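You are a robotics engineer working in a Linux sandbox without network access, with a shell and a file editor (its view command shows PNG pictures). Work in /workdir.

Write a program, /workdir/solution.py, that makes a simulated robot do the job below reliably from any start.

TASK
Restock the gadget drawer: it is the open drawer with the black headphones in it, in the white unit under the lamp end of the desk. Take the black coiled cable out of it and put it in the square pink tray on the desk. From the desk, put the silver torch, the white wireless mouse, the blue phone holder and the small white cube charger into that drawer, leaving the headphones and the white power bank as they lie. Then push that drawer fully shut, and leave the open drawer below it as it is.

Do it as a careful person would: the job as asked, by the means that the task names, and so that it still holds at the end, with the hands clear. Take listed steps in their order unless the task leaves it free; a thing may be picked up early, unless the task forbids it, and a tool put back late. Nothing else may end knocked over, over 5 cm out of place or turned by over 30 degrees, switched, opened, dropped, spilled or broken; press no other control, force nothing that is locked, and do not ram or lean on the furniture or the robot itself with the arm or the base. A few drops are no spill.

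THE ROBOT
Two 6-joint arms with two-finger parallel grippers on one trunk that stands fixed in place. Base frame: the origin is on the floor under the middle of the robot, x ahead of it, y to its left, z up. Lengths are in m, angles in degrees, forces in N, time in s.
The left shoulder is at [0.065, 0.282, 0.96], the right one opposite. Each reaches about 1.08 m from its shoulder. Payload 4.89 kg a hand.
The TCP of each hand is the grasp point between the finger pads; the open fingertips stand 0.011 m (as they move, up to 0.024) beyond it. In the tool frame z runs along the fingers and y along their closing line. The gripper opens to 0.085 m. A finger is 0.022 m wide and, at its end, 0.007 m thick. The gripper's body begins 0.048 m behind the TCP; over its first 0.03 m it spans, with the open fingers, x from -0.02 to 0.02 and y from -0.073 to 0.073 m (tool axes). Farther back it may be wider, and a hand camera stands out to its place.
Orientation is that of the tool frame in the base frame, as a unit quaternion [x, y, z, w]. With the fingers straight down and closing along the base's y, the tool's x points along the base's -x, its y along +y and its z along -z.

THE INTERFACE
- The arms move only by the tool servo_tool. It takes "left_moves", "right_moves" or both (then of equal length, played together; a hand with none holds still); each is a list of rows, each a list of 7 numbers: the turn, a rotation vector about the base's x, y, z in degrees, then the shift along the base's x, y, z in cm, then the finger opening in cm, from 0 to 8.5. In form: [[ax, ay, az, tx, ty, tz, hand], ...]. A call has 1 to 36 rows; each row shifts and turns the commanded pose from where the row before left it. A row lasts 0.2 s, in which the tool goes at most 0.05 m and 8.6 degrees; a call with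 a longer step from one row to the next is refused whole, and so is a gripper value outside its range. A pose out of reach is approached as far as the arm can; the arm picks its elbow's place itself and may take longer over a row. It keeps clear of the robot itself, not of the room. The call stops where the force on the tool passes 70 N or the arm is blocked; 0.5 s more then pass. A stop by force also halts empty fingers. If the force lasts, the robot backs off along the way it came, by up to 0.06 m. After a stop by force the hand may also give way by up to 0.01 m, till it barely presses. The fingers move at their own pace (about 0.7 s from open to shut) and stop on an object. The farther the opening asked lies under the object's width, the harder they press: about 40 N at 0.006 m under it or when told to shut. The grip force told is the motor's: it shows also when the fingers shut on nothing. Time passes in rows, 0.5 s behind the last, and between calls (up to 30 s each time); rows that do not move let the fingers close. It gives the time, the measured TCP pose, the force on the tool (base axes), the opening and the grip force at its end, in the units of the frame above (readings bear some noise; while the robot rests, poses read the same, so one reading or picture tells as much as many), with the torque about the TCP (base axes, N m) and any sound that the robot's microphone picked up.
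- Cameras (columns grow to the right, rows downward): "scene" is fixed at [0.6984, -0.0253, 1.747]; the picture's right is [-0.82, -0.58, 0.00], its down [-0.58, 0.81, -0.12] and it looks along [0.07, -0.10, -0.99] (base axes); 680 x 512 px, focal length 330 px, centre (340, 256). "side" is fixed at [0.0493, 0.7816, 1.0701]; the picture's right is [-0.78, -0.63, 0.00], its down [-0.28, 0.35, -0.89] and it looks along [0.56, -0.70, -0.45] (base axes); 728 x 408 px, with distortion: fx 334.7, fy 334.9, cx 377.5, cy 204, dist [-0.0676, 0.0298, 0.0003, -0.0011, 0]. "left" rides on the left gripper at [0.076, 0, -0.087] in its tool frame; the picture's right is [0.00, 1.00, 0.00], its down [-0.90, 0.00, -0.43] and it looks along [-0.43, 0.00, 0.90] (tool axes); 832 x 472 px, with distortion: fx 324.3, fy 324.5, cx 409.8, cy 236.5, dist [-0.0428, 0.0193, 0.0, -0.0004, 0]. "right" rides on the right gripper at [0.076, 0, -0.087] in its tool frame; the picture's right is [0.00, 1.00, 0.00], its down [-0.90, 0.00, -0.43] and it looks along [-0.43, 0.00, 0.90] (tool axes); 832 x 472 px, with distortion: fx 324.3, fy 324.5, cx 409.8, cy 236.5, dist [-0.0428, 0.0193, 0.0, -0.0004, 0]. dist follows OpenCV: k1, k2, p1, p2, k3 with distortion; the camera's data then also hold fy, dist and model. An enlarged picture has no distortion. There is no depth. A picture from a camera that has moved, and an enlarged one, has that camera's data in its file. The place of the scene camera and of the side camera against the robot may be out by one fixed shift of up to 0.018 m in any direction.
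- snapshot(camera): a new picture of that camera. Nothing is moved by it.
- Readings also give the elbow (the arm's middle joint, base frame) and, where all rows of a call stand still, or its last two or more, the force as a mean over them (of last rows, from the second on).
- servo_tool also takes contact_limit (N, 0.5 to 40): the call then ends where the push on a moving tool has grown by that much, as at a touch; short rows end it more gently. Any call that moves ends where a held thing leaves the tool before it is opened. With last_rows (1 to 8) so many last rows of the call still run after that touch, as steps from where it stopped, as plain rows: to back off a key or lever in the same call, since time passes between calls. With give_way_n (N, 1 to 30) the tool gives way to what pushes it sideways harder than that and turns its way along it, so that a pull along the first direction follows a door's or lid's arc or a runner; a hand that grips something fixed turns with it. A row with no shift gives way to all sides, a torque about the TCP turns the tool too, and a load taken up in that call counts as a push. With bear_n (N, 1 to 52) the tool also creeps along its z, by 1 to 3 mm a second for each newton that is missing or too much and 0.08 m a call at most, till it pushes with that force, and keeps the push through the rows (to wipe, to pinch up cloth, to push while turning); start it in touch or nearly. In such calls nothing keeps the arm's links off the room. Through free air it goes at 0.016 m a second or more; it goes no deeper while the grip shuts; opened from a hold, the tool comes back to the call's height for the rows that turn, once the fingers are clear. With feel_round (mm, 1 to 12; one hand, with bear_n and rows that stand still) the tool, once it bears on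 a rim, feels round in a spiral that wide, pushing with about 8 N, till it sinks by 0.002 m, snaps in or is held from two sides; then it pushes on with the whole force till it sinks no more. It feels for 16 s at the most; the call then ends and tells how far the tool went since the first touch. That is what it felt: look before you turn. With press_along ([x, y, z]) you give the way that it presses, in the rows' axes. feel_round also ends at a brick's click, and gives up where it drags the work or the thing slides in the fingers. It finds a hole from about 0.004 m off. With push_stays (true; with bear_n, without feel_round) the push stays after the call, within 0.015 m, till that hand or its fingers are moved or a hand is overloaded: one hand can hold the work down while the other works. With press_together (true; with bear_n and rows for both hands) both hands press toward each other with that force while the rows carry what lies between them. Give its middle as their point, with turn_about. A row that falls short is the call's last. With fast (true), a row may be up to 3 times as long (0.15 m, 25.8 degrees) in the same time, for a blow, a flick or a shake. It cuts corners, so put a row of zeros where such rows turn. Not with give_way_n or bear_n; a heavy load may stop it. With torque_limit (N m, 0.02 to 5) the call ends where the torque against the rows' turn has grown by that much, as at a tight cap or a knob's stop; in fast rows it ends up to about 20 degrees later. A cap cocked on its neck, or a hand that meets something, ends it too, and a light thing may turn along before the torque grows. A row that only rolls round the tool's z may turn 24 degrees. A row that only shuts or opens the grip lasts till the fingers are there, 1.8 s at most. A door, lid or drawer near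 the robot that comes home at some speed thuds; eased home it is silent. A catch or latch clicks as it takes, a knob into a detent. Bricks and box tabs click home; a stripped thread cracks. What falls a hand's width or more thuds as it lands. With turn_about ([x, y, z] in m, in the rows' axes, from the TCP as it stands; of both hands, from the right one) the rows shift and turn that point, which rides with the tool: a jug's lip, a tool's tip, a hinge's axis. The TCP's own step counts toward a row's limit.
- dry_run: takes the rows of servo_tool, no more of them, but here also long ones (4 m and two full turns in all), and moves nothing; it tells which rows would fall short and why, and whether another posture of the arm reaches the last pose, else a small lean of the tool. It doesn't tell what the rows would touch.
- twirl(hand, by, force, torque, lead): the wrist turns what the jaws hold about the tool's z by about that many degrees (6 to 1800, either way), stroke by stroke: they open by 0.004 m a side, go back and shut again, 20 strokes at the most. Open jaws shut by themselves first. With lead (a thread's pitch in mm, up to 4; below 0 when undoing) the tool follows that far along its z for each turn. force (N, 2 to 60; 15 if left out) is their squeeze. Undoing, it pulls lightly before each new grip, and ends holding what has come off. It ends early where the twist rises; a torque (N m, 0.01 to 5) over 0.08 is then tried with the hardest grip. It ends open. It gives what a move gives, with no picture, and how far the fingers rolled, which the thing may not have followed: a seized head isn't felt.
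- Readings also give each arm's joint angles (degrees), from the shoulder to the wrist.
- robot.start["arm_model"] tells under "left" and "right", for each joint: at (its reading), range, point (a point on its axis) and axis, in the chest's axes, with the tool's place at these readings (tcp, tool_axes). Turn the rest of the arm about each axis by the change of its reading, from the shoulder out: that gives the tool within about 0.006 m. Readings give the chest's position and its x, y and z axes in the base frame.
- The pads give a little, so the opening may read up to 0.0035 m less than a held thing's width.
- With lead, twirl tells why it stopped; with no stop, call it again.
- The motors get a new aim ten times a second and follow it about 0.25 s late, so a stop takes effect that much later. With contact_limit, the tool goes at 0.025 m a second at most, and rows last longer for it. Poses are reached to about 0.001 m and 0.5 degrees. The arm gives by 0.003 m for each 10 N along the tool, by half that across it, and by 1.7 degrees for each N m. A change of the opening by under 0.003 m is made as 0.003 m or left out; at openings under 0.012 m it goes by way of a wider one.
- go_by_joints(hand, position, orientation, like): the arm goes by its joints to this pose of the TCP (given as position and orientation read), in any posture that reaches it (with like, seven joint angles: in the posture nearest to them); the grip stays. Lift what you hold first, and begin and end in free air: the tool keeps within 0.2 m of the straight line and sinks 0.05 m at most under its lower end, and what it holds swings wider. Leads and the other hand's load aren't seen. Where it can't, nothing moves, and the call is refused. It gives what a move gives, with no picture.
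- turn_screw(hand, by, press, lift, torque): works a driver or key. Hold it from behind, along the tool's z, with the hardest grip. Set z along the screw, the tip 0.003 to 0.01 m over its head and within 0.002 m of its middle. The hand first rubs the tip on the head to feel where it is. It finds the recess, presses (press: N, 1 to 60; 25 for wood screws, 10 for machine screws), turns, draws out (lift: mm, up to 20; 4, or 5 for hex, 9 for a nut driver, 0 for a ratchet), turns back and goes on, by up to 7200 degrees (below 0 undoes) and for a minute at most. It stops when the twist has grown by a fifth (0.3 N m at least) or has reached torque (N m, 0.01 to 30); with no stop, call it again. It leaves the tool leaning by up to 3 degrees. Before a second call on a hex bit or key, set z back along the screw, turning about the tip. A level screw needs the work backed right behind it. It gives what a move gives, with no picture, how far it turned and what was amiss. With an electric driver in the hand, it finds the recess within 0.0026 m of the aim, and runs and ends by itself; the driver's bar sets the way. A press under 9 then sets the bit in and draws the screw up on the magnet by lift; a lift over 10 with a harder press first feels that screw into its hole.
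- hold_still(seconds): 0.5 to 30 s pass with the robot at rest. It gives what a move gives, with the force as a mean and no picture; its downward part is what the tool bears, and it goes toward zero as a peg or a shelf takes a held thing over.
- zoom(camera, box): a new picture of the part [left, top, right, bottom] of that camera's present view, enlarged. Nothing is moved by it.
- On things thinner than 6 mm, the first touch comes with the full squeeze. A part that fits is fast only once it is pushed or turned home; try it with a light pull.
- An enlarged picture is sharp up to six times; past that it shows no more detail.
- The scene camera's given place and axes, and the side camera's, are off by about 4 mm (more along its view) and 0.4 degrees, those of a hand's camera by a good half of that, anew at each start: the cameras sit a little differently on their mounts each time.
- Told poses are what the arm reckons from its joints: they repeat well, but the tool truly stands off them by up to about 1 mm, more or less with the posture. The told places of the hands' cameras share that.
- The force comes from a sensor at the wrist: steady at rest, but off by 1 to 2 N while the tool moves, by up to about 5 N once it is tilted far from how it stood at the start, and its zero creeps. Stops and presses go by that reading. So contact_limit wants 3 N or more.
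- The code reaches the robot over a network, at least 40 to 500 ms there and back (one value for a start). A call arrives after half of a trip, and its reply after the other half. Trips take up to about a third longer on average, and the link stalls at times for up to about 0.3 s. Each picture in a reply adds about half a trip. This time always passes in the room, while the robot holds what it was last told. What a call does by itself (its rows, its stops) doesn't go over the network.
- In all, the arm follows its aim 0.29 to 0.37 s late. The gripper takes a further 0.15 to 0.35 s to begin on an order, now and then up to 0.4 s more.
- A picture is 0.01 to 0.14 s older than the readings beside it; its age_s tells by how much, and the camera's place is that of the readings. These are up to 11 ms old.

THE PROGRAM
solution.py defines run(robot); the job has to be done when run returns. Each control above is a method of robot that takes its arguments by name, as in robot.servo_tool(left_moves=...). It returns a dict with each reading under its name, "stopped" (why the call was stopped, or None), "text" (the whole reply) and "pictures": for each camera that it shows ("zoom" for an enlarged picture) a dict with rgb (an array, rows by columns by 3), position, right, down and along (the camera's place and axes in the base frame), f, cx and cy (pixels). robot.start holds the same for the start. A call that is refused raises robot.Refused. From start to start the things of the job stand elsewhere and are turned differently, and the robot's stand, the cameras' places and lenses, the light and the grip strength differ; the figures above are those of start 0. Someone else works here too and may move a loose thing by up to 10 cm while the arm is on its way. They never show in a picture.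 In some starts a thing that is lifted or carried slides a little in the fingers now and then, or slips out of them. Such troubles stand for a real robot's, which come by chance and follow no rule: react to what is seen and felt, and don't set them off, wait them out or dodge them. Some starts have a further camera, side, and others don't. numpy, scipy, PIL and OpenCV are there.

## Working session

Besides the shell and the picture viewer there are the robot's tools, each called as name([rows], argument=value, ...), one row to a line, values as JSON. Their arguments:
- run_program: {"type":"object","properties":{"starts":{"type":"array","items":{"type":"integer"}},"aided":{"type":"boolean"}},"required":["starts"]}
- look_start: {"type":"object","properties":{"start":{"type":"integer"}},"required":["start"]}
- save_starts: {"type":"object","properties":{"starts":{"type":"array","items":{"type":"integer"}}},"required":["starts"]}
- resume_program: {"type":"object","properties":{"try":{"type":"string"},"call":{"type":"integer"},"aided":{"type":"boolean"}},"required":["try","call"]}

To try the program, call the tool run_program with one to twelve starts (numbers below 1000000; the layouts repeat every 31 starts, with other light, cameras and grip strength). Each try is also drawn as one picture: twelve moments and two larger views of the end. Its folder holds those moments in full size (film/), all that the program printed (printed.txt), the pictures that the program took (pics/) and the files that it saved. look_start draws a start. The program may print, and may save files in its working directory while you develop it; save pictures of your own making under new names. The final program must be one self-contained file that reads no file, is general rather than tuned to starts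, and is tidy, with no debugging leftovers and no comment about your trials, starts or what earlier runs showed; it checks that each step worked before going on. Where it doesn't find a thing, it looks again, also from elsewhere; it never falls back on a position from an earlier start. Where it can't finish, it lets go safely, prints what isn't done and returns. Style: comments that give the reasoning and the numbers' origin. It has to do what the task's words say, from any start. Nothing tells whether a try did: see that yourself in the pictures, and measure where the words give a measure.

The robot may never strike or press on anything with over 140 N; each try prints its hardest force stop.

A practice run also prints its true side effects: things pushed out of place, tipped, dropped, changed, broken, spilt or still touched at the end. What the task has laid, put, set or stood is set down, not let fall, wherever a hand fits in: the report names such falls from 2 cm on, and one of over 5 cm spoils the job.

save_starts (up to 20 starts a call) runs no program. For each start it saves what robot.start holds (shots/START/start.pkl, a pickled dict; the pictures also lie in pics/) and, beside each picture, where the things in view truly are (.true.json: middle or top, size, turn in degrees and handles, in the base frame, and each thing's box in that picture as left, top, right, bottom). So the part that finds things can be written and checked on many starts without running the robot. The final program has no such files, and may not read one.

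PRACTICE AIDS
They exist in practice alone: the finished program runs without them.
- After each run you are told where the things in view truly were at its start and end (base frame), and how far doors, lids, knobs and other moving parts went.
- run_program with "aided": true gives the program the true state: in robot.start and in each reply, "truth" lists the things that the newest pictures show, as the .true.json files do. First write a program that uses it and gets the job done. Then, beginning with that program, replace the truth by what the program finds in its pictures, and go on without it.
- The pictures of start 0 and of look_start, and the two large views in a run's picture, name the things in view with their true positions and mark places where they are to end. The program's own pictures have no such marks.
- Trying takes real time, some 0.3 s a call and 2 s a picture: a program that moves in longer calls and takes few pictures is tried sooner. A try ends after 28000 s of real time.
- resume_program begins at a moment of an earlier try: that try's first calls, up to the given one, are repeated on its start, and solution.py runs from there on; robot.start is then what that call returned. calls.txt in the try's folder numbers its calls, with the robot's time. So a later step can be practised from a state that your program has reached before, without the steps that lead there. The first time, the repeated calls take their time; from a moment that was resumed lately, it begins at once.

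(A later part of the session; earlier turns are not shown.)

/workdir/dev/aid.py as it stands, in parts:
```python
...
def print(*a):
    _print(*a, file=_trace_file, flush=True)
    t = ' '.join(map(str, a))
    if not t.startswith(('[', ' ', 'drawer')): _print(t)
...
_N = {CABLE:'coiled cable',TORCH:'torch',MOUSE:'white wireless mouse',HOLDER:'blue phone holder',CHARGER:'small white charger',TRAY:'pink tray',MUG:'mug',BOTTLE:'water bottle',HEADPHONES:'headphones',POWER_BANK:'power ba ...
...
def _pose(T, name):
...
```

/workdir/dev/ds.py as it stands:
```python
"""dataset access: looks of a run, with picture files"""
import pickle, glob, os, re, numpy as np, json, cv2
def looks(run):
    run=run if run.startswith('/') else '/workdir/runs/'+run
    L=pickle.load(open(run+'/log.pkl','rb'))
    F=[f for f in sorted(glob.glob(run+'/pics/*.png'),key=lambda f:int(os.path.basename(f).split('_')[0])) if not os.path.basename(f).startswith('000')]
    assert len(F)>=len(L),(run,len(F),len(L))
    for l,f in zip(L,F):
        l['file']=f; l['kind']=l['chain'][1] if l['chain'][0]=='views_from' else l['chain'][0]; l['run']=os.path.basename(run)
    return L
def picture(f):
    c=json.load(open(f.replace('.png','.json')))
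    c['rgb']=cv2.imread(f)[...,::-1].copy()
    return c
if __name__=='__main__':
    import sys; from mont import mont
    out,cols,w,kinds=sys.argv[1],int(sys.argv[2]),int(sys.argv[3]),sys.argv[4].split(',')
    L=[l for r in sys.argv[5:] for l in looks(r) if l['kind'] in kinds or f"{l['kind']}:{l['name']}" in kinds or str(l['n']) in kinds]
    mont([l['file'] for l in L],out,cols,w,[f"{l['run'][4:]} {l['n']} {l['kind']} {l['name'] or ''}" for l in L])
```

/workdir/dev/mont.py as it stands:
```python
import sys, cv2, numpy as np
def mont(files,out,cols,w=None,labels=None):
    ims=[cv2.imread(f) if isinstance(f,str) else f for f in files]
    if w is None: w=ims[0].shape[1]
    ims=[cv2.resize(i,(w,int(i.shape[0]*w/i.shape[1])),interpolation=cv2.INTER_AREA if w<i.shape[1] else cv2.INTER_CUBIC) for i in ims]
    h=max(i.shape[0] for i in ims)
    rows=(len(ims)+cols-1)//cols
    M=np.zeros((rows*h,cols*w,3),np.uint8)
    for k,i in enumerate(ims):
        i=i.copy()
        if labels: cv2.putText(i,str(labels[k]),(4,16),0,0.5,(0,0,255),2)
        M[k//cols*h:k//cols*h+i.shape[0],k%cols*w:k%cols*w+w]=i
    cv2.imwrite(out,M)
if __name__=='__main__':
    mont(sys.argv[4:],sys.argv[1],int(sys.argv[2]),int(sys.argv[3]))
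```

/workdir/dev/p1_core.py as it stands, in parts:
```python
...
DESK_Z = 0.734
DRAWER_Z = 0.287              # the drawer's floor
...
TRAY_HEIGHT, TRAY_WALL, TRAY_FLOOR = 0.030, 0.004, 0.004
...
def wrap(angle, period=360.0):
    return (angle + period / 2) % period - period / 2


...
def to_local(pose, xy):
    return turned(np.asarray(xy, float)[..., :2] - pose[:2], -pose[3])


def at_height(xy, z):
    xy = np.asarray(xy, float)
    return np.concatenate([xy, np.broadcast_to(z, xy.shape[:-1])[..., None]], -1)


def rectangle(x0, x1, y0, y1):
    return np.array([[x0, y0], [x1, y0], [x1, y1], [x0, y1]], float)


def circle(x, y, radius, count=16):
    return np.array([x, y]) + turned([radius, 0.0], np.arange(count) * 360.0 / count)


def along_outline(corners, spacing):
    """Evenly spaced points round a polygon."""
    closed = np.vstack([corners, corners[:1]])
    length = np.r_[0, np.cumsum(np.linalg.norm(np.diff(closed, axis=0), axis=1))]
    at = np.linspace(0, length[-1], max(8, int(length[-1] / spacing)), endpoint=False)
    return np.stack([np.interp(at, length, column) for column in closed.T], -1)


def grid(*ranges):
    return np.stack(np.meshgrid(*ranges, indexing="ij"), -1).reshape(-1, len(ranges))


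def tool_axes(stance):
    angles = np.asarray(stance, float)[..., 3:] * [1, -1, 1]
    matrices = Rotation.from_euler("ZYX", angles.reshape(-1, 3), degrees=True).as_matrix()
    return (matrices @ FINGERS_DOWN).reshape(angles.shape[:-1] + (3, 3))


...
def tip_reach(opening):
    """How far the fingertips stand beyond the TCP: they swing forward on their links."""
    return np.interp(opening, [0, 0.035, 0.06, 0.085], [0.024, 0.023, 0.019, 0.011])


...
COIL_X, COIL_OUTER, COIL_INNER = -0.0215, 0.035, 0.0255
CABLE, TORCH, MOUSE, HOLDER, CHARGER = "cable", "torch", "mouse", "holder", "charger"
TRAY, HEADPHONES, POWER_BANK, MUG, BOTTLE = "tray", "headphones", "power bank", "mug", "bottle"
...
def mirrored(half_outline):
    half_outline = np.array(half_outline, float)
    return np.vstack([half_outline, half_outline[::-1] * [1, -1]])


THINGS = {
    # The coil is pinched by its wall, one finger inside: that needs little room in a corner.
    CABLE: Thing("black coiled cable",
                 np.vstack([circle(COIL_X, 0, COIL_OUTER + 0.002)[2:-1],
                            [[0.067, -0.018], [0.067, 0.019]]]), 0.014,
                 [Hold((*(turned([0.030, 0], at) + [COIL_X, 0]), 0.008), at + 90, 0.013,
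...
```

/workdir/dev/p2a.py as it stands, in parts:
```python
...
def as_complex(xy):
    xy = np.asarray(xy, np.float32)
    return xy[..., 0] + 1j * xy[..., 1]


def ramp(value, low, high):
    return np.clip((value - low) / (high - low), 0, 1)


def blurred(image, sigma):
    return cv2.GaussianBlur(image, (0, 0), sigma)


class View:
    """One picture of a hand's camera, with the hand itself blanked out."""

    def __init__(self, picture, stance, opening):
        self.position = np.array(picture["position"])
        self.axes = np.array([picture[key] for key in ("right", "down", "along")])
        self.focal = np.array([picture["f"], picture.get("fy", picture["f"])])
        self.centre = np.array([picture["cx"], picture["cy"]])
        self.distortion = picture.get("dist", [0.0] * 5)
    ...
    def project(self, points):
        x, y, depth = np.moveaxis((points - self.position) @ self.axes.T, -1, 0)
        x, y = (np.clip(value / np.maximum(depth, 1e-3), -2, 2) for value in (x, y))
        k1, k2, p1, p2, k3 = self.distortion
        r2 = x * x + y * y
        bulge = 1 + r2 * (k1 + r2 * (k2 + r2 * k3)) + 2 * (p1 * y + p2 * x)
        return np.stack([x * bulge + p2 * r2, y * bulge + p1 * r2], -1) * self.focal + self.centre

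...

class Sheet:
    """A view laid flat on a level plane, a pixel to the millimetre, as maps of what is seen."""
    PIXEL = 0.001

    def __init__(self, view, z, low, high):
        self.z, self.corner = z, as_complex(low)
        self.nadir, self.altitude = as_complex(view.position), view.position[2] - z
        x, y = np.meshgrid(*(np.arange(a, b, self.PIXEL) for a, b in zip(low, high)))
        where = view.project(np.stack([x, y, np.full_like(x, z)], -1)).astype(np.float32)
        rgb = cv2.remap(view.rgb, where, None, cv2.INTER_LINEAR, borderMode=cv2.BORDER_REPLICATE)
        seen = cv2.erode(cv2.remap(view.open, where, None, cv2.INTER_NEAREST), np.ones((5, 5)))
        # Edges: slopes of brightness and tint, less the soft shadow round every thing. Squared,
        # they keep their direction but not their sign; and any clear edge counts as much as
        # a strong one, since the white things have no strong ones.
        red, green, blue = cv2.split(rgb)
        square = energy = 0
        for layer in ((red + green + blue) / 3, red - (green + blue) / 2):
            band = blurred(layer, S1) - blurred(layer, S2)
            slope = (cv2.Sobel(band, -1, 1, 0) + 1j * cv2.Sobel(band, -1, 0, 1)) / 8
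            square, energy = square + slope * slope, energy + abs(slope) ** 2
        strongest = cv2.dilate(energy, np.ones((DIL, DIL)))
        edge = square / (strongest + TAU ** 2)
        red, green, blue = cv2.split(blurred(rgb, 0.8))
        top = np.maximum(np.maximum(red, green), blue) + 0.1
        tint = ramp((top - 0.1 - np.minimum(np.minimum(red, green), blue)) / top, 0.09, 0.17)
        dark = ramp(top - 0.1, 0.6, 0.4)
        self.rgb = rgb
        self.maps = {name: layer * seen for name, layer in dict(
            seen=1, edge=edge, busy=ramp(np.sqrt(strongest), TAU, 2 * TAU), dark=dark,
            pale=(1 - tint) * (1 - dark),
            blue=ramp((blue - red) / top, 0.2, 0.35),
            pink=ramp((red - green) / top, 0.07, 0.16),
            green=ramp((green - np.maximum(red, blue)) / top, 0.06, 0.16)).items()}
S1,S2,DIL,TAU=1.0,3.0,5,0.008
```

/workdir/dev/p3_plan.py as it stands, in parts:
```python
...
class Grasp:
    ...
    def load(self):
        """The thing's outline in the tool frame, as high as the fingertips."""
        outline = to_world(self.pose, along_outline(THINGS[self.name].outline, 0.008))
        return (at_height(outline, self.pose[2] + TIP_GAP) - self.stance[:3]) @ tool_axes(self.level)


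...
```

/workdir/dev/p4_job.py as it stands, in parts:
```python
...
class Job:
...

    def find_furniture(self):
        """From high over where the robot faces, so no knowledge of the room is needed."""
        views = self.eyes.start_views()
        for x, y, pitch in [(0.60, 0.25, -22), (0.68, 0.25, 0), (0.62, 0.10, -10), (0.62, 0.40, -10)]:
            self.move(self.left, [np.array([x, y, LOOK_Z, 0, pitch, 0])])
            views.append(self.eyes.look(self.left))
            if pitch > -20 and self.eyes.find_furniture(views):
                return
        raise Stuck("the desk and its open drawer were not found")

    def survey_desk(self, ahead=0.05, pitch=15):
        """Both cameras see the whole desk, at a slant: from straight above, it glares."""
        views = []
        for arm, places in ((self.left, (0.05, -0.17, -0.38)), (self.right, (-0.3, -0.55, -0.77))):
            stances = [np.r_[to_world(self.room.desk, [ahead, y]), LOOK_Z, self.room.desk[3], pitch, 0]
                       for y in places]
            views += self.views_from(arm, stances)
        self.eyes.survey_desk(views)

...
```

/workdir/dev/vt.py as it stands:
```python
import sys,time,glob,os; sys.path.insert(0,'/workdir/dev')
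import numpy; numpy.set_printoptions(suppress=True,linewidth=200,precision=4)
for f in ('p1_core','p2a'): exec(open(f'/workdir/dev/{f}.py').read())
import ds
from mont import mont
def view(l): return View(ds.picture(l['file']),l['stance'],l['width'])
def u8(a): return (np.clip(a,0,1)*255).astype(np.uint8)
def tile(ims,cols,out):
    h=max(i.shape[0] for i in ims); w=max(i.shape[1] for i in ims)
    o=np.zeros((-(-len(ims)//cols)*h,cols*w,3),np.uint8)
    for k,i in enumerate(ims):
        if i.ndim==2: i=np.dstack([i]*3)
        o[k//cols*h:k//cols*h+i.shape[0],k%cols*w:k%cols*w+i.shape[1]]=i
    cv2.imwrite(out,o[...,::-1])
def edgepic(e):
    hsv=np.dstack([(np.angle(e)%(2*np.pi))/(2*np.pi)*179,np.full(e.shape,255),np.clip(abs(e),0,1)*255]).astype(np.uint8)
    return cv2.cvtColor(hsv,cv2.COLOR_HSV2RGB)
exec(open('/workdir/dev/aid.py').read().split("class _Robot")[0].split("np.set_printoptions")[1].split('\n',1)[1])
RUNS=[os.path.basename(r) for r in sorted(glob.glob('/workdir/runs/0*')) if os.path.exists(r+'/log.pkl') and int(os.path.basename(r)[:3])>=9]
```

```bash
cd /workdir/dev; python3 - <<'E'
s=open('p2a.py').read()
s=s[:s.index('class Sheet:')]+'''class Sheet:
    """A view laid flat on a level plane, a pixel to the millimetre, as maps of what is seen."""
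    PIXEL = 0.001

    def __init__(self, view, z, low, high):
        self.z, self.corner = z, as_complex(low)
        self.nadir, self.altitude = as_complex(view.position), np.float32(view.position[2] - z)
        x, y = np.meshgrid(*(np.arange(a, b, self.PIXEL) for a, b in zip(low, high)))
        where = view.project(np.stack([x, y, np.full_like(x, z)], -1)).astype(np.float32)
        rgb = cv2.remap(view.rgb, where, None, cv2.INTER_LINEAR, borderMode=cv2.BORDER_REPLICATE)
        seen = cv2.erode(cv2.remap(view.open, where, None, cv2.INTER_NEAREST), np.ones((5, 5)))
        # Edges: slopes of brightness and tint, less the soft shadow round every thing. Squared,
        # they keep their direction but not their sign; and any clear edge counts as much as
        # a strong one, since the white things have no strong ones.
        red, green, blue = cv2.split(rgb)
        grey = (red + green + blue) / 3
        square = energy = 0
        for layer in (grey, red - (green + blue) / 2):
            band = blurred(layer, S1) - blurred(layer, S2)
            slope = (cv2.Sobel(band, -1, 1, 0) + 1j * cv2.Sobel(band, -1, 0, 1)) / 8
            square, energy = square + slope * slope, energy + abs(slope) ** 2
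        strongest = cv2.dilate(energy, np.ones((DIL, DIL)))
        edge = square / (strongest + TAU ** 2)
        around = cv2.morphologyEx(grey, cv2.MORPH_CLOSE, np.ones((9, 9)))
        red, green, blue = cv2.split(blurred(rgb, 0.8))
        top = np.maximum(np.maximum(red, green), blue) + 0.1
        tint = ramp((top - 0.1 - np.minimum(np.minimum(red, green), blue)) / top, 0.09, 0.17)
        self.rgb = rgb
        self.maps = {name: layer * seen for name, layer in dict(
            seen=1, edge=edge, busy=ramp(np.sqrt(strongest), TAU, 2 * TAU),
            dark=ramp(top - 0.1, 0.62, 0.42), seam=blurred(ramp(1 - grey / (around + 0.01), 0.06, 0.25), 0.7),
            tint=tint, blue=ramp((blue - red) / top, 0.2, 0.35),
            pink=ramp((red - green) / top, 0.07, 0.16),
            green=ramp((green - np.maximum(red, blue)) / top, 0.06, 0.16)).items()}

    def map(self, name, soft=False):
        """The soft maps let a rough search, in steps of some millimetres, still find things."""
        if soft and (name, soft) not in self.maps:
            layer = self.maps[name]
            self.maps[name, soft] = (SG * (blurred(layer.real, SB) + 1j * blurred(layer.imag, SB))
                                     if name == "edge" else blurred(layer, SB) * (SG if name == "seam" else 1))
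        return self.maps[(name, soft) if soft else name]

    def read(self, name, places, soft=False):
        """A map's values at a table of places, given from the point under the camera."""
        layer = self.map(name, soft)
        where = ((places + (self.nadir - self.corner)) * (1 / self.PIXEL)).astype(np.complex64)
        values = cv2.remap(layer[..., None].view(np.float32), where[..., None].view(np.float32),
                           None, cv2.INTER_LINEAR)
        return values.view(layer.dtype).reshape(places.shape)


def dotted(corners, spacing, closed=True):
    """Points along a line of corners, and the normals that point out of what it encloses."""
    corners = as_complex(corners)
    a, b = corners, np.roll(corners, -1)
    clockwise = (a.conj() * b).imag.sum() < 0
    sides = (b - a)[:len(a) - (not closed)]
    ends = np.cumsum(abs(sides))
    count = max(2, round(ends[-1] / spacing))
    at = (np.arange(count) + 0.5) / count * ends[-1]
    side = np.searchsorted(ends, at)
    direction = sides[side] / abs(sides[side])
    return (b[side] - (ends[side] - at) * direction).astype(np.complex64), direction * (1j if clockwise else -1j)


class Rim:
    """Part of a thing's silhouette.

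    Its profile lists (inset, height) pairs; the camera sees whichever stands out farthest.
    Beside the edge itself, a colour may be asked for just inside it and not just outside.
    """

    def __init__(self, corners, profile, weight, colour=None, spacing=0.004, closed=True, hole=False):
        self.points, self.normals = dotted(corners, spacing, closed)
        self.normals *= -1 if hole else 1
        self.profile, self.weight, self.colour = np.array(profile, np.float32), weight, colour

    def rate(self, sheet, at, turn, lift, soft):
        thin = slice(None, None, 2 if soft and len(self.points) > 20 else 1)
        normal, foot = self.normals[thin] * turn, at + self.points[thin] * turn
        out = (foot * normal.conj()).real
        rim = farthest = None
        for inset, height in self.profile:
            zoom = sheet.altitude / (sheet.altitude - height - lift)
            layer, reach = (foot - inset * normal) * zoom, (out - inset) * zoom
            rim = layer if rim is None else np.where(reach > farthest, layer, rim)
            farthest = reach if farthest is None else np.maximum(reach, farthest)
        rating = (sheet.read("edge", rim, soft) * normal.conj() ** 2).real
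        seen = sheet.read("seen", rim, soft)
        if self.colour:
            inside, outside = (sheet.read(self.colour, rim + by * normal, soft) for by in (-0.0025, 0.0025))
            rating = 0.4 * rating + 0.6 * (inside - outside) * seen * (1.5 if soft else 1)
        return rating.mean(1), seen.mean(1)


class Marks:
    """Points on or beside a thing, as x, y, height, where a map should be high, or low."""

    def __init__(self, points, colour, weight):
        points = np.array(points, np.float32)
        self.points, self.heights = as_complex(points), points[:, 2]
        self.colour, self.weight = colour, weight

    def rate(self, sheet, at, turn, lift, soft):
        places = (at + self.points * turn) * (sheet.altitude / (sheet.altitude - self.heights - lift))
        return sheet.read(self.colour, places, soft).mean(1), sheet.read("seen", places, soft).mean(1)


def likeness(parts, sheets, poses, soft=False, detail=False):
    """How well a thing in each of the poses explains the sheets, from about 0 to 1."""
    poses = np.asarray(poses, np.float32).reshape(-1, 4)
    centres, turns = as_complex(poses), np.exp(1j * np.radians(poses[:, 3]))
    # Near views count most; those that would count little are not worked out.
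    votes = np.array([1 / (abs(centres - sheet.nadir) ** 2 + sheet.altitude ** 2) ** 2 for sheet in sheets])
    votes *= [0.1 + sheet.read("seen", (centres - sheet.nadir).reshape(-1, 1), True)[:, 0] for sheet in sheets]
    votes /= votes.max(0)
    sums = np.zeros((len(parts), 2, len(poses)), np.float32)
    for sheet, vote in zip(sheets, votes):
        chosen = np.flatnonzero(vote > (0.5 if soft else 0.25))
        if len(chosen):
            where = (centres[chosen, None] - sheet.nadir, turns[chosen, None], poses[chosen, 2:3] - np.float32(sheet.z))
            for total, part in zip(sums, parts):
                total[:, chosen] += vote[chosen] * np.array(part.rate(sheet, *where, soft))
    # What is hidden speaks neither for nor against a pose, as long as most of it is seen.
    ratings = sums[:, 0] / np.maximum(sums[:, 1], 0.7)
    if detail: return ratings, sums[:, 1]
    return np.array([part.weight for part in parts]) @ ratings


def refined(parts, sheets, pose, size):
    """Climbs from a pose to the best one near it. Size is how far the thing's ends stand out."""
    for step in (0.002, 0.001, 0.0005):
        moves = grid(*[np.arange(-2, 3)] * 2, [0], np.arange(-2, 3)) * [step, step, 0, np.degrees(step / size)]
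        for _ in range(3):
            ratings = likeness(parts, sheets, pose + moves)
            pose = pose + moves[ratings.argmax()]
            if abs(moves[ratings.argmax()] / moves.max(0).clip(1e-9)).max() < 1:
                break
    return pose, ratings.max()
S1,S2,DIL,TAU,SB,SG=1.0,3.0,5,0.008,2.0,1.8
'''
open('p2a.py','w').write(s)
E
cat > p2b.py <<'E'


def line(corners, spacing=0.004):
    """Points along a line of (x, y, height) corners."""
    corners = np.array(corners, float)
    length = np.r_[0, np.cumsum(np.linalg.norm(np.diff(corners, axis=0), axis=1))]
    at = np.linspace(0, length[-1], 2 + int(length[-1] / spacing))
    return np.stack([np.interp(at, length, column) for column in corners.T], -1)


def both_sides(points):
    return np.vstack([points, np.array(points) * [1, -1, 1]])


def upright(height):
    return [(0, 0), (0, height)]


def round_bar(radius, axis):
    return [(radius * (1 - np.cos(a)), axis + radius * np.sin(a)) for a in np.radians([-40, 0, 40])]


def inside(name, share, height):
    return at_height(along_outline(THINGS[name].outline, 0.02) * share, height)


LOOKS = {
    CABLE: [Rim(circle(COIL_X, 0, COIL_OUTER, 32), [(0, 0.003), (0, 0.011)], 0.35, "dark", 0.007),
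            Rim(circle(COIL_X, 0, COIL_INNER, 32), [(0, 0.003), (0, 0.011)], 0.3, "dark", 0.007, hole=True),
            Rim(rectangle(0.031, 0.055, 0.0055, 0.0175), [(0, 0.002), (0, 0.008)], 0.2, "dark", 0.006),
            Rim(rectangle(0.031, 0.055, -0.0165, -0.0085), [(0, 0.002), (0, 0.007)], 0.15, "dark", 0.006)],
    TORCH: [Rim(mirrored([[0.048, 0.022], [0.022, 0.015], [-0.083, 0.015]]), round_bar(0.015, 0.022), 0.7, closed=False),
            Rim(mirrored([[0.048, 0.022], [0.083, 0.022]]), round_bar(0.020, 0.022), 0.3, closed=False),
            Marks(line([(-0.075, 0, 0.037), (0.075, 0, 0.04)], 0.012), "tint", -0.6)],
    MOUSE: [Rim(THINGS[MOUSE].outline, [(0, 0.003), (0, 0.012), (0.008, 0.025)], 0.5),
            Marks(inside(MOUSE, 0.6, 0.03), "tint", -0.6)],
    HOLDER: [Rim(THINGS[HOLDER].outline, upright(0.023), 1.0, "blue")],
    CHARGER: [Rim(rectangle(-0.0075, 0.0225, -0.014, 0.014), [(0, 0.002), (0, 0.024)], 0.85, spacing=0.003),
              Rim(rectangle(-0.021, -0.009, -0.007, 0.007)[[0,1]], [(0, 0.014)], 0.075, spacing=0.002,closed=False),
              Rim(rectangle(-0.021, -0.009, -0.007, 0.007)[[2,3]], [(0, 0.014)], 0.075, spacing=0.002,closed=False),
              Marks(grid([0.0, 0.0075, 0.015], [-0.007, 0, 0.007], [0.026]), "tint", -0.6)],
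    TRAY: [Rim(THINGS[TRAY].outline, [(0.004, 0), (0, TRAY_HEIGHT)], 1.0, "pink", 0.008)],
    POWER_BANK: [Rim(THINGS[POWER_BANK].outline, [(0, 0.003), (0, 0.013)], 1.0, spacing=0.006)],
}
E
sed -i "s/('p1_core','p2a')/('p1_core','p2a','p2b')/" vt.py
cat >> vt.py <<'E'
def size(name): return np.linalg.norm(THINGS[name].outline,axis=1).max()
def sheet_at(v,p,r=.17): return Sheet(v,DESK_Z if p[2]>.6 else DRAWER_Z,p[:2]-r,p[:2]+r)
def draw(sh,parts,pose,im=None,k=3,col=(255,0,0)):
    if im is None: im=cv2.resize(u8(sh.rgb*.75),None,fx=k,fy=k,interpolation=cv2.INTER_CUBIC)
    class Spy:
        altitude=sh.altitude
        def read(s,name,places,soft=False):
            if name=='seen':
                for q in ((places+sh.nadir-sh.corner)/sh.PIXEL).ravel(): cv2.circle(im,(int((q.real+.5)*k),int((q.imag+.5)*k)),1,col,-1)
            return sh.read(name,places,soft)
    p=np.array(pose,np.float32)[None]
    for part in parts: part.rate(Spy(),as_complex(p)[:,None]-sh.nadir,np.exp(1j*np.radians(p[:,3:])),p[:,2:3]-np.float32(sh.z),False)
    return im
E
cat > t1.py <<'E'
exec(open('vt.py').read())
import pickle
R=[]; t=time.time()
for run in RUNS:
    for l in ds.looks(run):
        if l['kind'] in ('look_again','approach','release','lay') and l['n']<240:
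            v=view(l)
            for name in (l['name'],) if l['kind']!='lay' else (TRAY,) if l['name']==CABLE else ():
                p=_pose(l['truth'],name)
                if p is None or l['truth'][_N[name]]['tilt']>5 and name!=TORCH: continue
                sh=sheet_at(v,p,.14); q,s=refined(LOOKS[name],[sh],p,size(name))
                R.append(dict(run=run,arm=l['arm'],kind=l['kind'],n=l['n'],name=name,p=p,q=q,s=s,st=l['stance'],cam=v.position))
pickle.dump(R,open('/tmp/R.pkl','wb')); print(time.time()-t,len(R))
for name in LOOKS:
    r=[x for x in R if x['name']==name]
    if r:
        e=np.array([np.r_[to_local(x['p'],x['q'])*1000,wrap(x['q'][3]-x['p'][3])] for x in r]); s=np.array([x['s'] for x in r])
        print(name,len(r),'mean',e.mean(0).round(1),'sd',e.std(0).round(1),'max',abs(e).max(0).round(1),'score',np.percentile(s,[0,5,50,100]).round(2))
E
python3 t1.py
```

```text
27.157548904418945 504
cable 79 mean [ 1.9 -0.4  0.4] sd [2.2 2.  1.2] max [7.7 4.3 5.8] score [0.29 0.43 0.6  0.76]
torch 145 mean [-0.3 -0.4  0.5] sd [3.6 2.  0.7] max [12.4  7.2  2.6] score [0.28 0.32 0.39 0.57]
mouse 114 mean [ 0.7 -0.1 -0.6] sd [2.9 2.3 3.3] max [ 6.5  6.5 10.8] score [0.12 0.14 0.18 0.22]
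holder 65 mean [-0.   0.2  0.3] sd [2.4 1.6 1. ] max [7.  4.  2.8] score [0.47 0.63 0.78 0.86]
charger 77 mean [ 0.2 -0.2  0.3] sd [2.3 1.9 0.9] max [8.  6.9 2.2] score [0.15 0.36 0.5  0.68]
tray 24 mean [0.5 0.9 0. ] sd [3.1 2.7 0.5] max [8. 7. 2.] score [0.37 0.39 0.57 0.81]
```

```bash
cd /workdir/dev; cat >> t_cal.py <<'E'
import pickle; pickle.dump({(d[0],d[1]):f[0] for d,f in zip(data,F)},open('/tmp/S.pkl','wb'))
E
python3 t_cal.py >/dev/null; python3 - <<'E'
exec(open('vt.py').read())
import pickle
R=pickle.load(open('/tmp/R.pkl','rb')); S=pickle.load(open('/tmp/S.pkl','rb'))
R=[x for x in R if x['name'] in (HOLDER,CABLE,CHARGER)]
A=[];e=[];sh=[];key=[]
for x in R:
    d=x['p'][:3]+[0,0,.012]-x['cam']; M=np.c_[np.eye(2),-d[:2]/d[2]]@tool_axes(x['st'])
    A.append(M); e.append(x['p'][:2]-x['q'][:2]); sh.append(S[x['run'],x['arm']]); key.append((x['run'],x['arm']))
A=np.array(A);e=np.array(e);sh=np.array(sh)
rms=lambda r:(np.sqrt((r**2).sum(1).mean())*1000).round(2)
print('raw',rms(e))
r=e-np.einsum('nij,nj->ni',A,sh); print('cal',rms(r))
b=np.linalg.lstsq(A.reshape(-1,3),r.ravel(),rcond=None)[0]; print('bias',b,rms(r-A@b))
# general linear map of the finger shift
X=np.einsum('nij,nk->nijk',A,np.c_[sh,np.full(len(sh),.001)]).reshape(-1,12); w=np.linalg.lstsq(X,e.ravel(),rcond=None)[0]; print(w.reshape(3,4).round(2),rms((e.ravel()-X@w).reshape(-1,2)))
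res=[]
for k in sorted(set(key)):
    i=[j for j,kk in enumerate(key) if kk==k]
    if len(i)>5:
        b=np.linalg.lstsq(np.vstack([A[i].reshape(-1,3),np.eye(3)*.2]),np.r_[e[i].ravel(),0,0,0],rcond=None)[0]; res.append(e[i]-A[i]@b); print(k,(b*1000).round(1),(S[k]*1000).round(1),rms(res[-1]))
print(rms(np.vstack(res)))
E
```

```text
raw 3.16
cal 3.43
bias [-0.0035  0.0003  0.0024] 2.1
[[ 0.9   0.21  0.36 -2.5 ]
 [ 0.02  0.93  0.04  0.22]
 [-0.05  0.    0.58  1.42]] 1.94
('009_start0', 'left') [-0.6 -0.3  0.2] [ 0.9 -1.2  2.1] 1.01
('010_start1', 'left') [ 0.9  3.2 -2.3] [ 1.8  2.6 -3. ] 1.69
('010_start13', 'left') [-1.2  1.1  3.9] [3.1 0.2 0.2] 1.95
('010_start2', 'left') [ 1.3  0.4 -0.7] [ 4.6  0.  -2.3] 1.0
('010_start3', 'left') [-0.  -3.1 -1.4] [ 3.7 -3.7 -1.1] 1.3
('011_start10', 'left') [ 2.5  1.5 -6.9] [ 6.2  1.8 -6.2] 1.64
('011_start11', 'left') [ 0.8  2.7 -3.4] [ 3.7  2.6 -3. ] 0.93
('011_start2', 'left') [-0.3  0.4  2.5] [ 4.6  0.  -2.3] 1.48
('011_start4', 'left') [-5.4 -0.4  4.8] [ 0.9  0.2 -0.9] 2.6
('011_start5', 'left') [1.9 0.9 2.4] [2.8 0.4 3.5] 1.11
('011_start6', 'left') [1.9 0.2 0.3] [1.4 0.9 1.4] 1.41
('011_start7', 'left') [-0.3 -0.3  0.6] [ 0.3 -1.   3. ] 0.96
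('011_start8', 'left') [0.9 1.1 4.1] [2.6 1.1 3.2] 1.38
('011_start9', 'left') [-2.5 -0.9 -3.5] [ 1.7 -1.4 -5.4] 1.98
('012_start14', 'left') [-3.2 -1.1 -0.3] [-1.4 -1.2  0.2] 2.08
('012_start15', 'left') [ 3.1 -0.1  0.8] [4.  0.2 3. ] 2.08
('012_start16', 'left') [-0.6  2.4  1.5] [ 2.6  1.2 -0.9] 0.9
('012_start17', 'left') [-2.6 -1.8 -1.1] [ 0.9 -2.1 -3.5] 1.53
('012_start19', 'left') [ 3.3  0.7 -2.8] [ 5.1  0.5 -4.7] 1.36
('012_start2', 'left') [-0.3  0.3  1.8] [ 4.7 -0.2 -2.6] 1.56
('012_start20', 'left') [-3.2 -0.4 -0. ] [ 1.2  0.2 -3.1] 1.51
('012_start21', 'left') [-2.2 -0.7  0.7] [ 5.1 -0.2 -5.6] 1.38
1.55
```

```bash
cd /workdir/dev; python3 - <<'E'
exec(open('vt.py').read())
import pickle
for s in range(0,12):
    st=pickle.load(open(f'../shots/{s}/start.pkl','rb'))
    for a in ('left','right'):
        p=st['pictures'][a]; A=Rotation.from_quat(st[a+'_orientation']).as_matrix()
        print(s,a,(p['position']-st[a+'_position'])@A,p['along']@A,p['right']@A,p['f'],p['cx'],p['cy'],p['rgb'].shape,st[a+'_gripper_width'])
E
```

```text
0 left [ 0.0758  0.0004 -0.0862] [-0.4303 -0.001   0.9027] [-0.0008  1.      0.0008] 324.3 409.8 236.5 (472, 832, 3) 0.0853
0 right [ 0.0764  0.0002 -0.0872] [-0.4298 -0.0007  0.9029] [-0.001   1.      0.0004] 324.3 409.8 236.5 (472, 832, 3) 0.0853
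1 left [ 0.0764 -0.0003 -0.086 ] [-0.4306  0.0008  0.9025] [ 0.0009  1.     -0.0003] 324.3 409.8 236.5 (472, 832, 3) 0.0852
1 right [ 0.0763  0.0003 -0.0872] [-0.4297  0.0006  0.9029] [-0.0003  1.     -0.0008] 324.3 409.8 236.5 (472, 832, 3) 0.0852
2 left [ 0.0755 -0.0004 -0.0863] [-0.4328  0.0001  0.9015] [ 0.      1.     -0.0001] 324.3 409.8 236.5 (472, 832, 3) 0.0851
2 right [ 0.0753 -0.0005 -0.087 ] [-0.4312 -0.      0.9022] [-0.0023  1.     -0.0011] 324.3 409.8 236.5 (472, 832, 3) 0.0851
3 left [ 0.0755  0.0009 -0.0862] [-0.4306 -0.0004  0.9025] [-0.0013  1.     -0.0002] 324.3 409.8 236.5 (472, 832, 3) 0.0853
3 right [ 0.0758  0.0008 -0.0869] [-0.4316  0.      0.902 ] [-0.0019  1.     -0.0009] 324.3 409.8 236.5 (472, 832, 3) 0.0853
4 left [ 0.0754  0.     -0.0864] [-0.4314  0.0012  0.9022] [ 0.0016  1.     -0.0006] 324.3 409.8 236.5 (472, 832, 3) 0.0852
4 right [ 0.0748 -0.0003 -0.0872] [-0.431   0.0018  0.9024] [ 0.0028  1.     -0.0007] 324.3 409.8 236.5 (472, 832, 3) 0.0852
5 left [ 0.0761  0.0001 -0.0866] [-0.4289 -0.002   0.9033] [-0.0004  1.      0.0021] 324.3 409.8 236.5 (472, 832, 3) 0.0851
5 right [ 0.0765 -0.0003 -0.087 ] [-0.429  -0.0022  0.9033] [-0.0003  1.      0.0022] 324.3 409.8 236.5 (472, 832, 3) 0.0851
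6 left [ 0.076   0.0001 -0.0865] [-0.4303  0.      0.9028] [0.0002 1.     0.0001] 324.3 409.8 236.5 (472, 832, 3) 0.0851
6 right [ 0.0766  0.0002 -0.0871] [-0.4307  0.0002  0.9025] [ 0.      1.     -0.0001] 324.3 409.8 236.5 (472, 832, 3) 0.0851
7 left [ 0.0756  0.0008 -0.0864] [-0.4289  0.0008  0.9033] [-0.0003  1.     -0.001 ] 324.3 409.8 236.5 (472, 832, 3) 0.0852
7 right [ 0.0757  0.0005 -0.087 ] [-0.4294  0.0004  0.9031] [ 0.0006  1.     -0.0002] 324.3 409.8 236.5 (472, 832, 3) 0.0852
8 left [ 0.0749 -0.0001 -0.0858] [-0.4298 -0.0004  0.9029] [0.0002 1.     0.0006] 324.3 409.8 236.5 (472, 832, 3) 0.0852
8 right [ 0.0749  0.     -0.0871] [-0.4296 -0.0007  0.903 ] [0.0001 1.     0.0008] 324.3 409.8 236.5 (472, 832, 3) 0.0852
9 left [ 0.0762 -0.0001 -0.0861] [-0.4314  0.002   0.9022] [ 0.001   1.     -0.0018] 324.3 409.8 236.5 (472, 832, 3) 0.0851
9 right [ 0.0766 -0.0006 -0.087 ] [-0.4312  0.0012  0.9022] [-0.0006  1.     -0.0016] 324.3 409.8 236.5 (472, 832, 3) 0.0851
10 left [ 0.0759 -0.0008 -0.0859] [-0.4299  0.0001  0.9029] [0.0003 1.     0.0001] 324.3 409.8 236.5 (472, 832, 3) 0.0852
10 right [ 0.0757 -0.0014 -0.0871] [-0.4309  0.001   0.9024] [ 0.0016  1.     -0.0004] 324.3 409.8 236.5 (472, 832, 3) 0.0852
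11 left [ 0.0752  0.     -0.0857] [-0.4294 -0.0005  0.9031] [-0.0015  1.     -0.0002] 324.3 409.8 236.5 (472, 832, 3) 0.0853
11 right [ 0.0748 -0.0003 -0.0871] [-0.4293  0.0014  0.9031] [-0.0006  1.     -0.0016] 324.3 409.8 236.5 (472, 832, 3) 0.0853
```

```bash
cd /workdir/dev; cat > t_cal.py <<'E'
exec(open('vt.py').read())
from scipy.optimize import minimize
import pickle
MOUNT=np.array([0.076,0,-0.087]); a=np.radians(25.5); AX=np.array([[0,1,0],[-np.cos(a),0,-np.sin(a)],[-np.sin(a),0,np.cos(a)]])
data=[]
for run in RUNS:
  for arm in ('left','right'):
    L=[l for l in ds.looks(run) if l['arm']==arm and l['kind'] in('find_furniture','survey_desk')][:3]
    P=[ds.picture(l['file']) for l in L]
    g=blurred(np.max([p['rgb'].mean(2) for p in P],0).astype(np.float32),1.0)
    v=view(L[0]); v.rgb=v.open=None; v.position=MOUNT; v.axes=AX
    data.append((run,arm,v,g,L[0]['width']))
def edges(q,opening):
    p,tip,far,near,strip,back,low=q; p=p+.085/2
    t=np.linspace(0,1,10)[:,None]; E=[]
    for a,b,n in [((-far,p,-.02),(-far,p,.007),(-1,0,0)),((-.007,p,tip),(.007,p,tip),(0,0,1)),
                  ((near,p+strip,-.022),(near,p+strip,.007),(0,1,0)),((low,p+.003,back),(low,p+.006,back),(1,0,0))]:
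        pts=np.array(a)+t*(np.array(b)-a); E.append(np.stack([pts+np.array(n)*.0005,pts-np.array(n)*.0005],1))
    E=np.concatenate(E); return np.concatenate([E,E*[1,-1,1]])
def sc(d,q,sh):
    _,_,v,g,w=d
    uv=v.project(edges(q,w)[None]-sh[:,None,None]).astype(np.float32)
    val=cv2.remap(g,uv.reshape(len(sh),-1,2),None,cv2.INTER_LINEAR).reshape(len(sh),-1,2)
    return np.sqrt(np.maximum(0,val[...,0]-val[...,1])).mean(1)
def fit(d,q,prior=0.0):
    best=np.zeros(3)
    for step,n in ((.0007,10),(.0002,4)):
        r=np.arange(-n,n+1)*step; sh=best+grid(r,r,r); s=sc(d,q,sh)-prior*((sh/.0023)**2).sum(1); best=sh[s.argmax()]
    return best,s.max()
q=np.array([.0007,.0129,.0127,.0083,.0023,-.0243,.0046])
for it in range(4):
    F=[fit(d,q) for d in data]; S=np.array([f[0] for f in F]); print(q,'mean',S.mean(0),'sd',S.std(0),np.mean([f[1] for f in F]),np.min([f[1] for f in F]))
    S0=S-S.mean(0)
    r=minimize(lambda x:-np.mean([sc(d,x/1000,s[None])[0] for d,s in zip(data,S0)]),q*1000,method='Powell',options=dict(xtol=.05,ftol=1e-3),bounds=[(x-1.,x+1.) for x in q*1000]); q=r.x/1000
R=pickle.load(open('/tmp/R.pkl','rb')); R=[x for x in R if x['name'] in (HOLDER,CABLE,CHARGER)]
rms=lambda r:(np.sqrt((r**2).sum(1).mean())*1000).round(2)
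for prior in (0,.03,.1,.2):
    S={(d[0],d[1]):fit(d,q,prior)[0] for d in data}
    A=[];e=[];sh=[]
    for x in R:
        d=x['p'][:3]+[0,0,.012]-x['cam']; M=np.c_[np.eye(2),-d[:2]/d[2]]@tool_axes(x['st'])
        A.append(M); e.append(x['p'][:2]-x['q'][:2]); sh.append(S[x['run'],x['arm']])
    A=np.array(A);e=np.array(e);sh=np.array(sh)
    r=e-np.einsum('nij,nj->ni',A,sh); b=np.linalg.lstsq(A.reshape(-1,3),r.ravel(),rcond=None)[0]; print(prior,'cal',rms(r),'bias',b,rms(r-A@b))
print(q)
E
time python3 t_cal.py
```

```text
[ 0.0007  0.0129  0.0127  0.0083  0.0023 -0.0243  0.0046] mean [-0.0006  0.0004  0.0005] sd [0.0017 0.0015 0.0032] 7.883632689714432 6.620905876159668
[ 0.001   0.0129  0.0126  0.0084  0.0023 -0.0242  0.0046] mean [ 0.      0.0004 -0.    ] sd [0.0017 0.0015 0.0032] 7.890983492136002 6.667503356933594
[ 0.001   0.0129  0.0126  0.0085  0.0023 -0.0242  0.0046] mean [ 0.      0.0004 -0.    ] sd [0.0017 0.0015 0.0032] 7.896051685015361 6.672672271728516
[ 0.001   0.0129  0.0126  0.0085  0.0022 -0.0242  0.0045] mean [ 0.      0.0004 -0.    ] sd [0.0017 0.0015 0.0032] 7.899316092332204 6.668408393859863
0 cal 2.06 bias [-0.001   0.0002  0.0017] 2.0
0.03 cal 2.06 bias [-0.001   0.0002  0.0017] 2.0
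0.1 cal 2.05 bias [-0.001   0.0002  0.0016] 1.99
0.2 cal 2.05 bias [-0.001   0.0002  0.0016] 2.0
[ 0.001   0.0128  0.0126  0.0086  0.0022 -0.0241  0.0045]
real	1m8.176s
user	1m1.418s
sys	0m6.855s
```

```bash
cd /workdir/dev; python3 - <<'E'
s=open('p2a.py').read()
a=s.index('class View:'); b=s.index('class Sheet:')
s=s[:a]+'''class Camera:
    """A hand's camera. It sits a few millimetres off its told place; its own fingers show how."""
    MOUNT = np.array([0.076, 0, -0.087])
    AXES = np.array([[0, 1, 0], [-0.9026, 0, -0.4305], [-0.4305, 0, 0.9026]])
    # Edges of an open finger's pad as they appear in pictures, in the tool frame: from, to, and
    # the way to the brighter side.
    PAD_EDGES = np.array([[[-0.0126, 0.0435, -0.020], [-0.0126, 0.0435, 0.007], [-1, 0, 0]],
                          [[-0.0070, 0.0435, 0.0128], [0.0070, 0.0435, 0.0128], [0, 0, 1]],
                          [[0.0085, 0.0457, -0.022], [0.0085, 0.0457, 0.007], [0, 1, 0]],
                          [[0.0045, 0.0465, -0.0242], [0.0045, 0.0495, -0.0242], [1, 0, 0]]])

    def __init__(self, picture):
        self.focal = np.array([picture["f"], picture.get("fy", picture["f"])])
        self.centre = np.array([picture["cx"], picture["cy"]])
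        self.distortion = picture.get("dist", [0.0] * 5)
        self.shift = np.zeros(3)
        self.samples = []

    def pixels(self, rays):
        x, y, depth = np.moveaxis(rays, -1, 0)
        x, y = (np.clip(value / np.maximum(depth, 1e-3), -2, 2) for value in (x, y))
        k1, k2, p1, p2, k3 = self.distortion
        r2 = x * x + y * y
        bulge = 1 + r2 * (k1 + r2 * (k2 + r2 * k3)) + 2 * (p1 * y + p2 * x)
        pixels = np.stack([x * bulge + p2 * r2, y * bulge + p1 * r2], -1) * self.focal + self.centre
        return pixels.astype(np.float32)

    def calibrate(self, picture):
        """Takes a picture of the open fingers. The brightest of a few has nothing dark behind them."""
        if len(self.samples) == 3:
            return
        self.samples.append(picture["rgb"].mean(2, dtype=np.float32))
        grey = blurred(np.max(self.samples, 0), 1.0)
        points = both_sides(np.vstack([np.linspace(a, b, 10) + side * 0.0005 * normal
                                       for side in (1, -1) for a, b, normal in self.PAD_EDGES]))
        self.shift = np.zeros(3)
        for steps in (np.arange(-10, 11) * 0.0008, np.arange(-4, 5) * 0.0002):
            shifts = self.shift + grid(steps, steps, steps)
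            where = self.pixels((points - self.MOUNT - shifts[:, None]) @ self.AXES.T)
            values = cv2.remap(grey, where, None, cv2.INTER_LINEAR).reshape(len(shifts), 2, 2, -1)
            contrast = np.sqrt(np.maximum(0, values[:, :, 0] - values[:, :, 1]))
            self.shift = shifts[contrast.mean((1, 2)).argmax()]

    def unhidden(self, shape, opening):
        """Mask of the pixels that the hand itself leaves free."""
        tip, half = tip_reach(opening), opening / 2
        pad = grid([-0.013, 0.009], [half + 0.001, half + 0.009], [tip + 0.002, tip - 0.036])
        back = grid([-0.010, 0.008], [half + 0.005, half + 0.017], [tip - 0.012, tip - 0.04])
        joint = grid([-0.019, 0.016], [half + 0.005, half + 0.029], [tip - 0.041])
        root = grid([-0.019, 0.016], [0.012, 0.066 + 0.15 * opening], [-0.062 - 0.25 * opening])
        palm = grid([-0.018, 0.018], [0, 0.04], [-0.052, -0.06])
        mask = np.ones(shape, np.float32)
        for part, side in itertools.product((pad, back, np.vstack([joint, root]), palm), (1, -1)):
            corners = self.pixels((part * [1, side, 1] - self.MOUNT - self.shift) @ self.AXES.T)
            cv2.fillConvexPoly(mask, cv2.convexHull(corners.astype(np.int32)), 0)
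        return cv2.erode(mask, np.ones((7, 7)))


class View:
    """One picture of a hand's camera."""

    def __init__(self, camera, picture, opening):
        self.camera, self.sheets = camera, {}
        self.axes = np.array([picture[key] for key in ("right", "down", "along")])
        self.position = picture["position"] + camera.AXES @ camera.shift @ self.axes
        rgb = picture["rgb"].astype(np.float32)
        self.unhidden = camera.unhidden(rgb.shape[:2], opening)
        # Desk and drawer are white, and fill much of every picture: they give the exposure and
        # the colour cast.
        pixels = rgb[::4, ::4][self.unhidden[::4, ::4] > 0]
        pale = (np.ptp(pixels, axis=1) < 0.16 * pixels.max(1)) & (pixels.min(1) > 90)
        pixels = pixels[pale] if pale.sum() > 200 else pixels
        unclipped = pixels[pixels.max(1) <= max(250, np.percentile(pixels.max(1), 10))]
        cast = np.median(unclipped / unclipped.mean(1, keepdims=True).clip(1), axis=0)
        self.rgb = blurred(rgb, 0.6) / (cast * np.median(pixels)).astype(np.float32)

    def project(self, points):
        return self.camera.pixels((points - self.position) @ self.axes.T)


'''+s[b:]
s=s.replace("view.open","view.unhidden").replace(", -1)).astype(np.float32)\n        rgb = cv2",", -1))\n        rgb = cv2")
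open('p2a.py','w').write(s)
s=open('vt.py').read()
s=s.replace("def view(l): return View(ds.picture(l['file']),l['stance'],l['width'])",'''import pickle
_C=pickle.load(open('/tmp/cams.pkl','rb')) if os.path.exists('/tmp/cams.pkl') else {}
def view(l):
    k=(l['run'],l['arm']); p=ds.picture(l['file']); c=Camera(p)
    if k not in _C:
        for m in [m for m in ds.looks(l['run']) if m['arm']==l['arm']][:3]: c.calibrate(ds.picture(m['file']))
        _C[k]=c.shift; pickle.dump(_C,open('/tmp/cams.pkl','wb'))
    c.shift=_C[k]
    return View(c,p,l['width'])''')
open('vt.py','w').write(s)
E
python3 t1.py; python3 - <<'E'
exec(open('vt.py').read())
L=ds.looks('012_start14'); ims=[]
for l in L:
    if l['n'] in (9,39,46,59,163,96):
        v=view(l); im=u8(v.rgb*.8+.15); im[v.unhidden==0,0]=255; ims.append(im[200:])
tile(ims,2,'../v/a.png')
E
```

```text
41.138842821121216 504
cable 79 mean [1.9 0.2 0.4] sd [1.5 0.8 0.9] max [6.2 2.7 4.5] score [0.31 0.44 0.63 0.78]
torch 145 mean [-0.2 -0.5  0.5] sd [2.4 1.3 0.6] max [6.7 4.7 3. ] score [0.25 0.33 0.41 0.54]
mouse 114 mean [ 0.8 -0.1 -0.6] sd [2.8 1.4 3. ] max [7.  3.9 8.2] score [0.15 0.15 0.18 0.24]
holder 65 mean [-0.5  0.1  0.5] sd [1.2 0.8 0.7] max [3.  2.  1.9] score [0.53 0.66 0.81 0.86]
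charger 77 mean [ 0.5 -0.2  0.2] sd [1.4 0.8 0.7] max [4.7 2.  2.2] score [0.21 0.37 0.53 0.63]
tray 24 mean [-0.7  0.1  0. ] sd [1.6 1.4 0.4] max [4.  4.  1.2] score [0.41 0.42 0.63 0.83]
```

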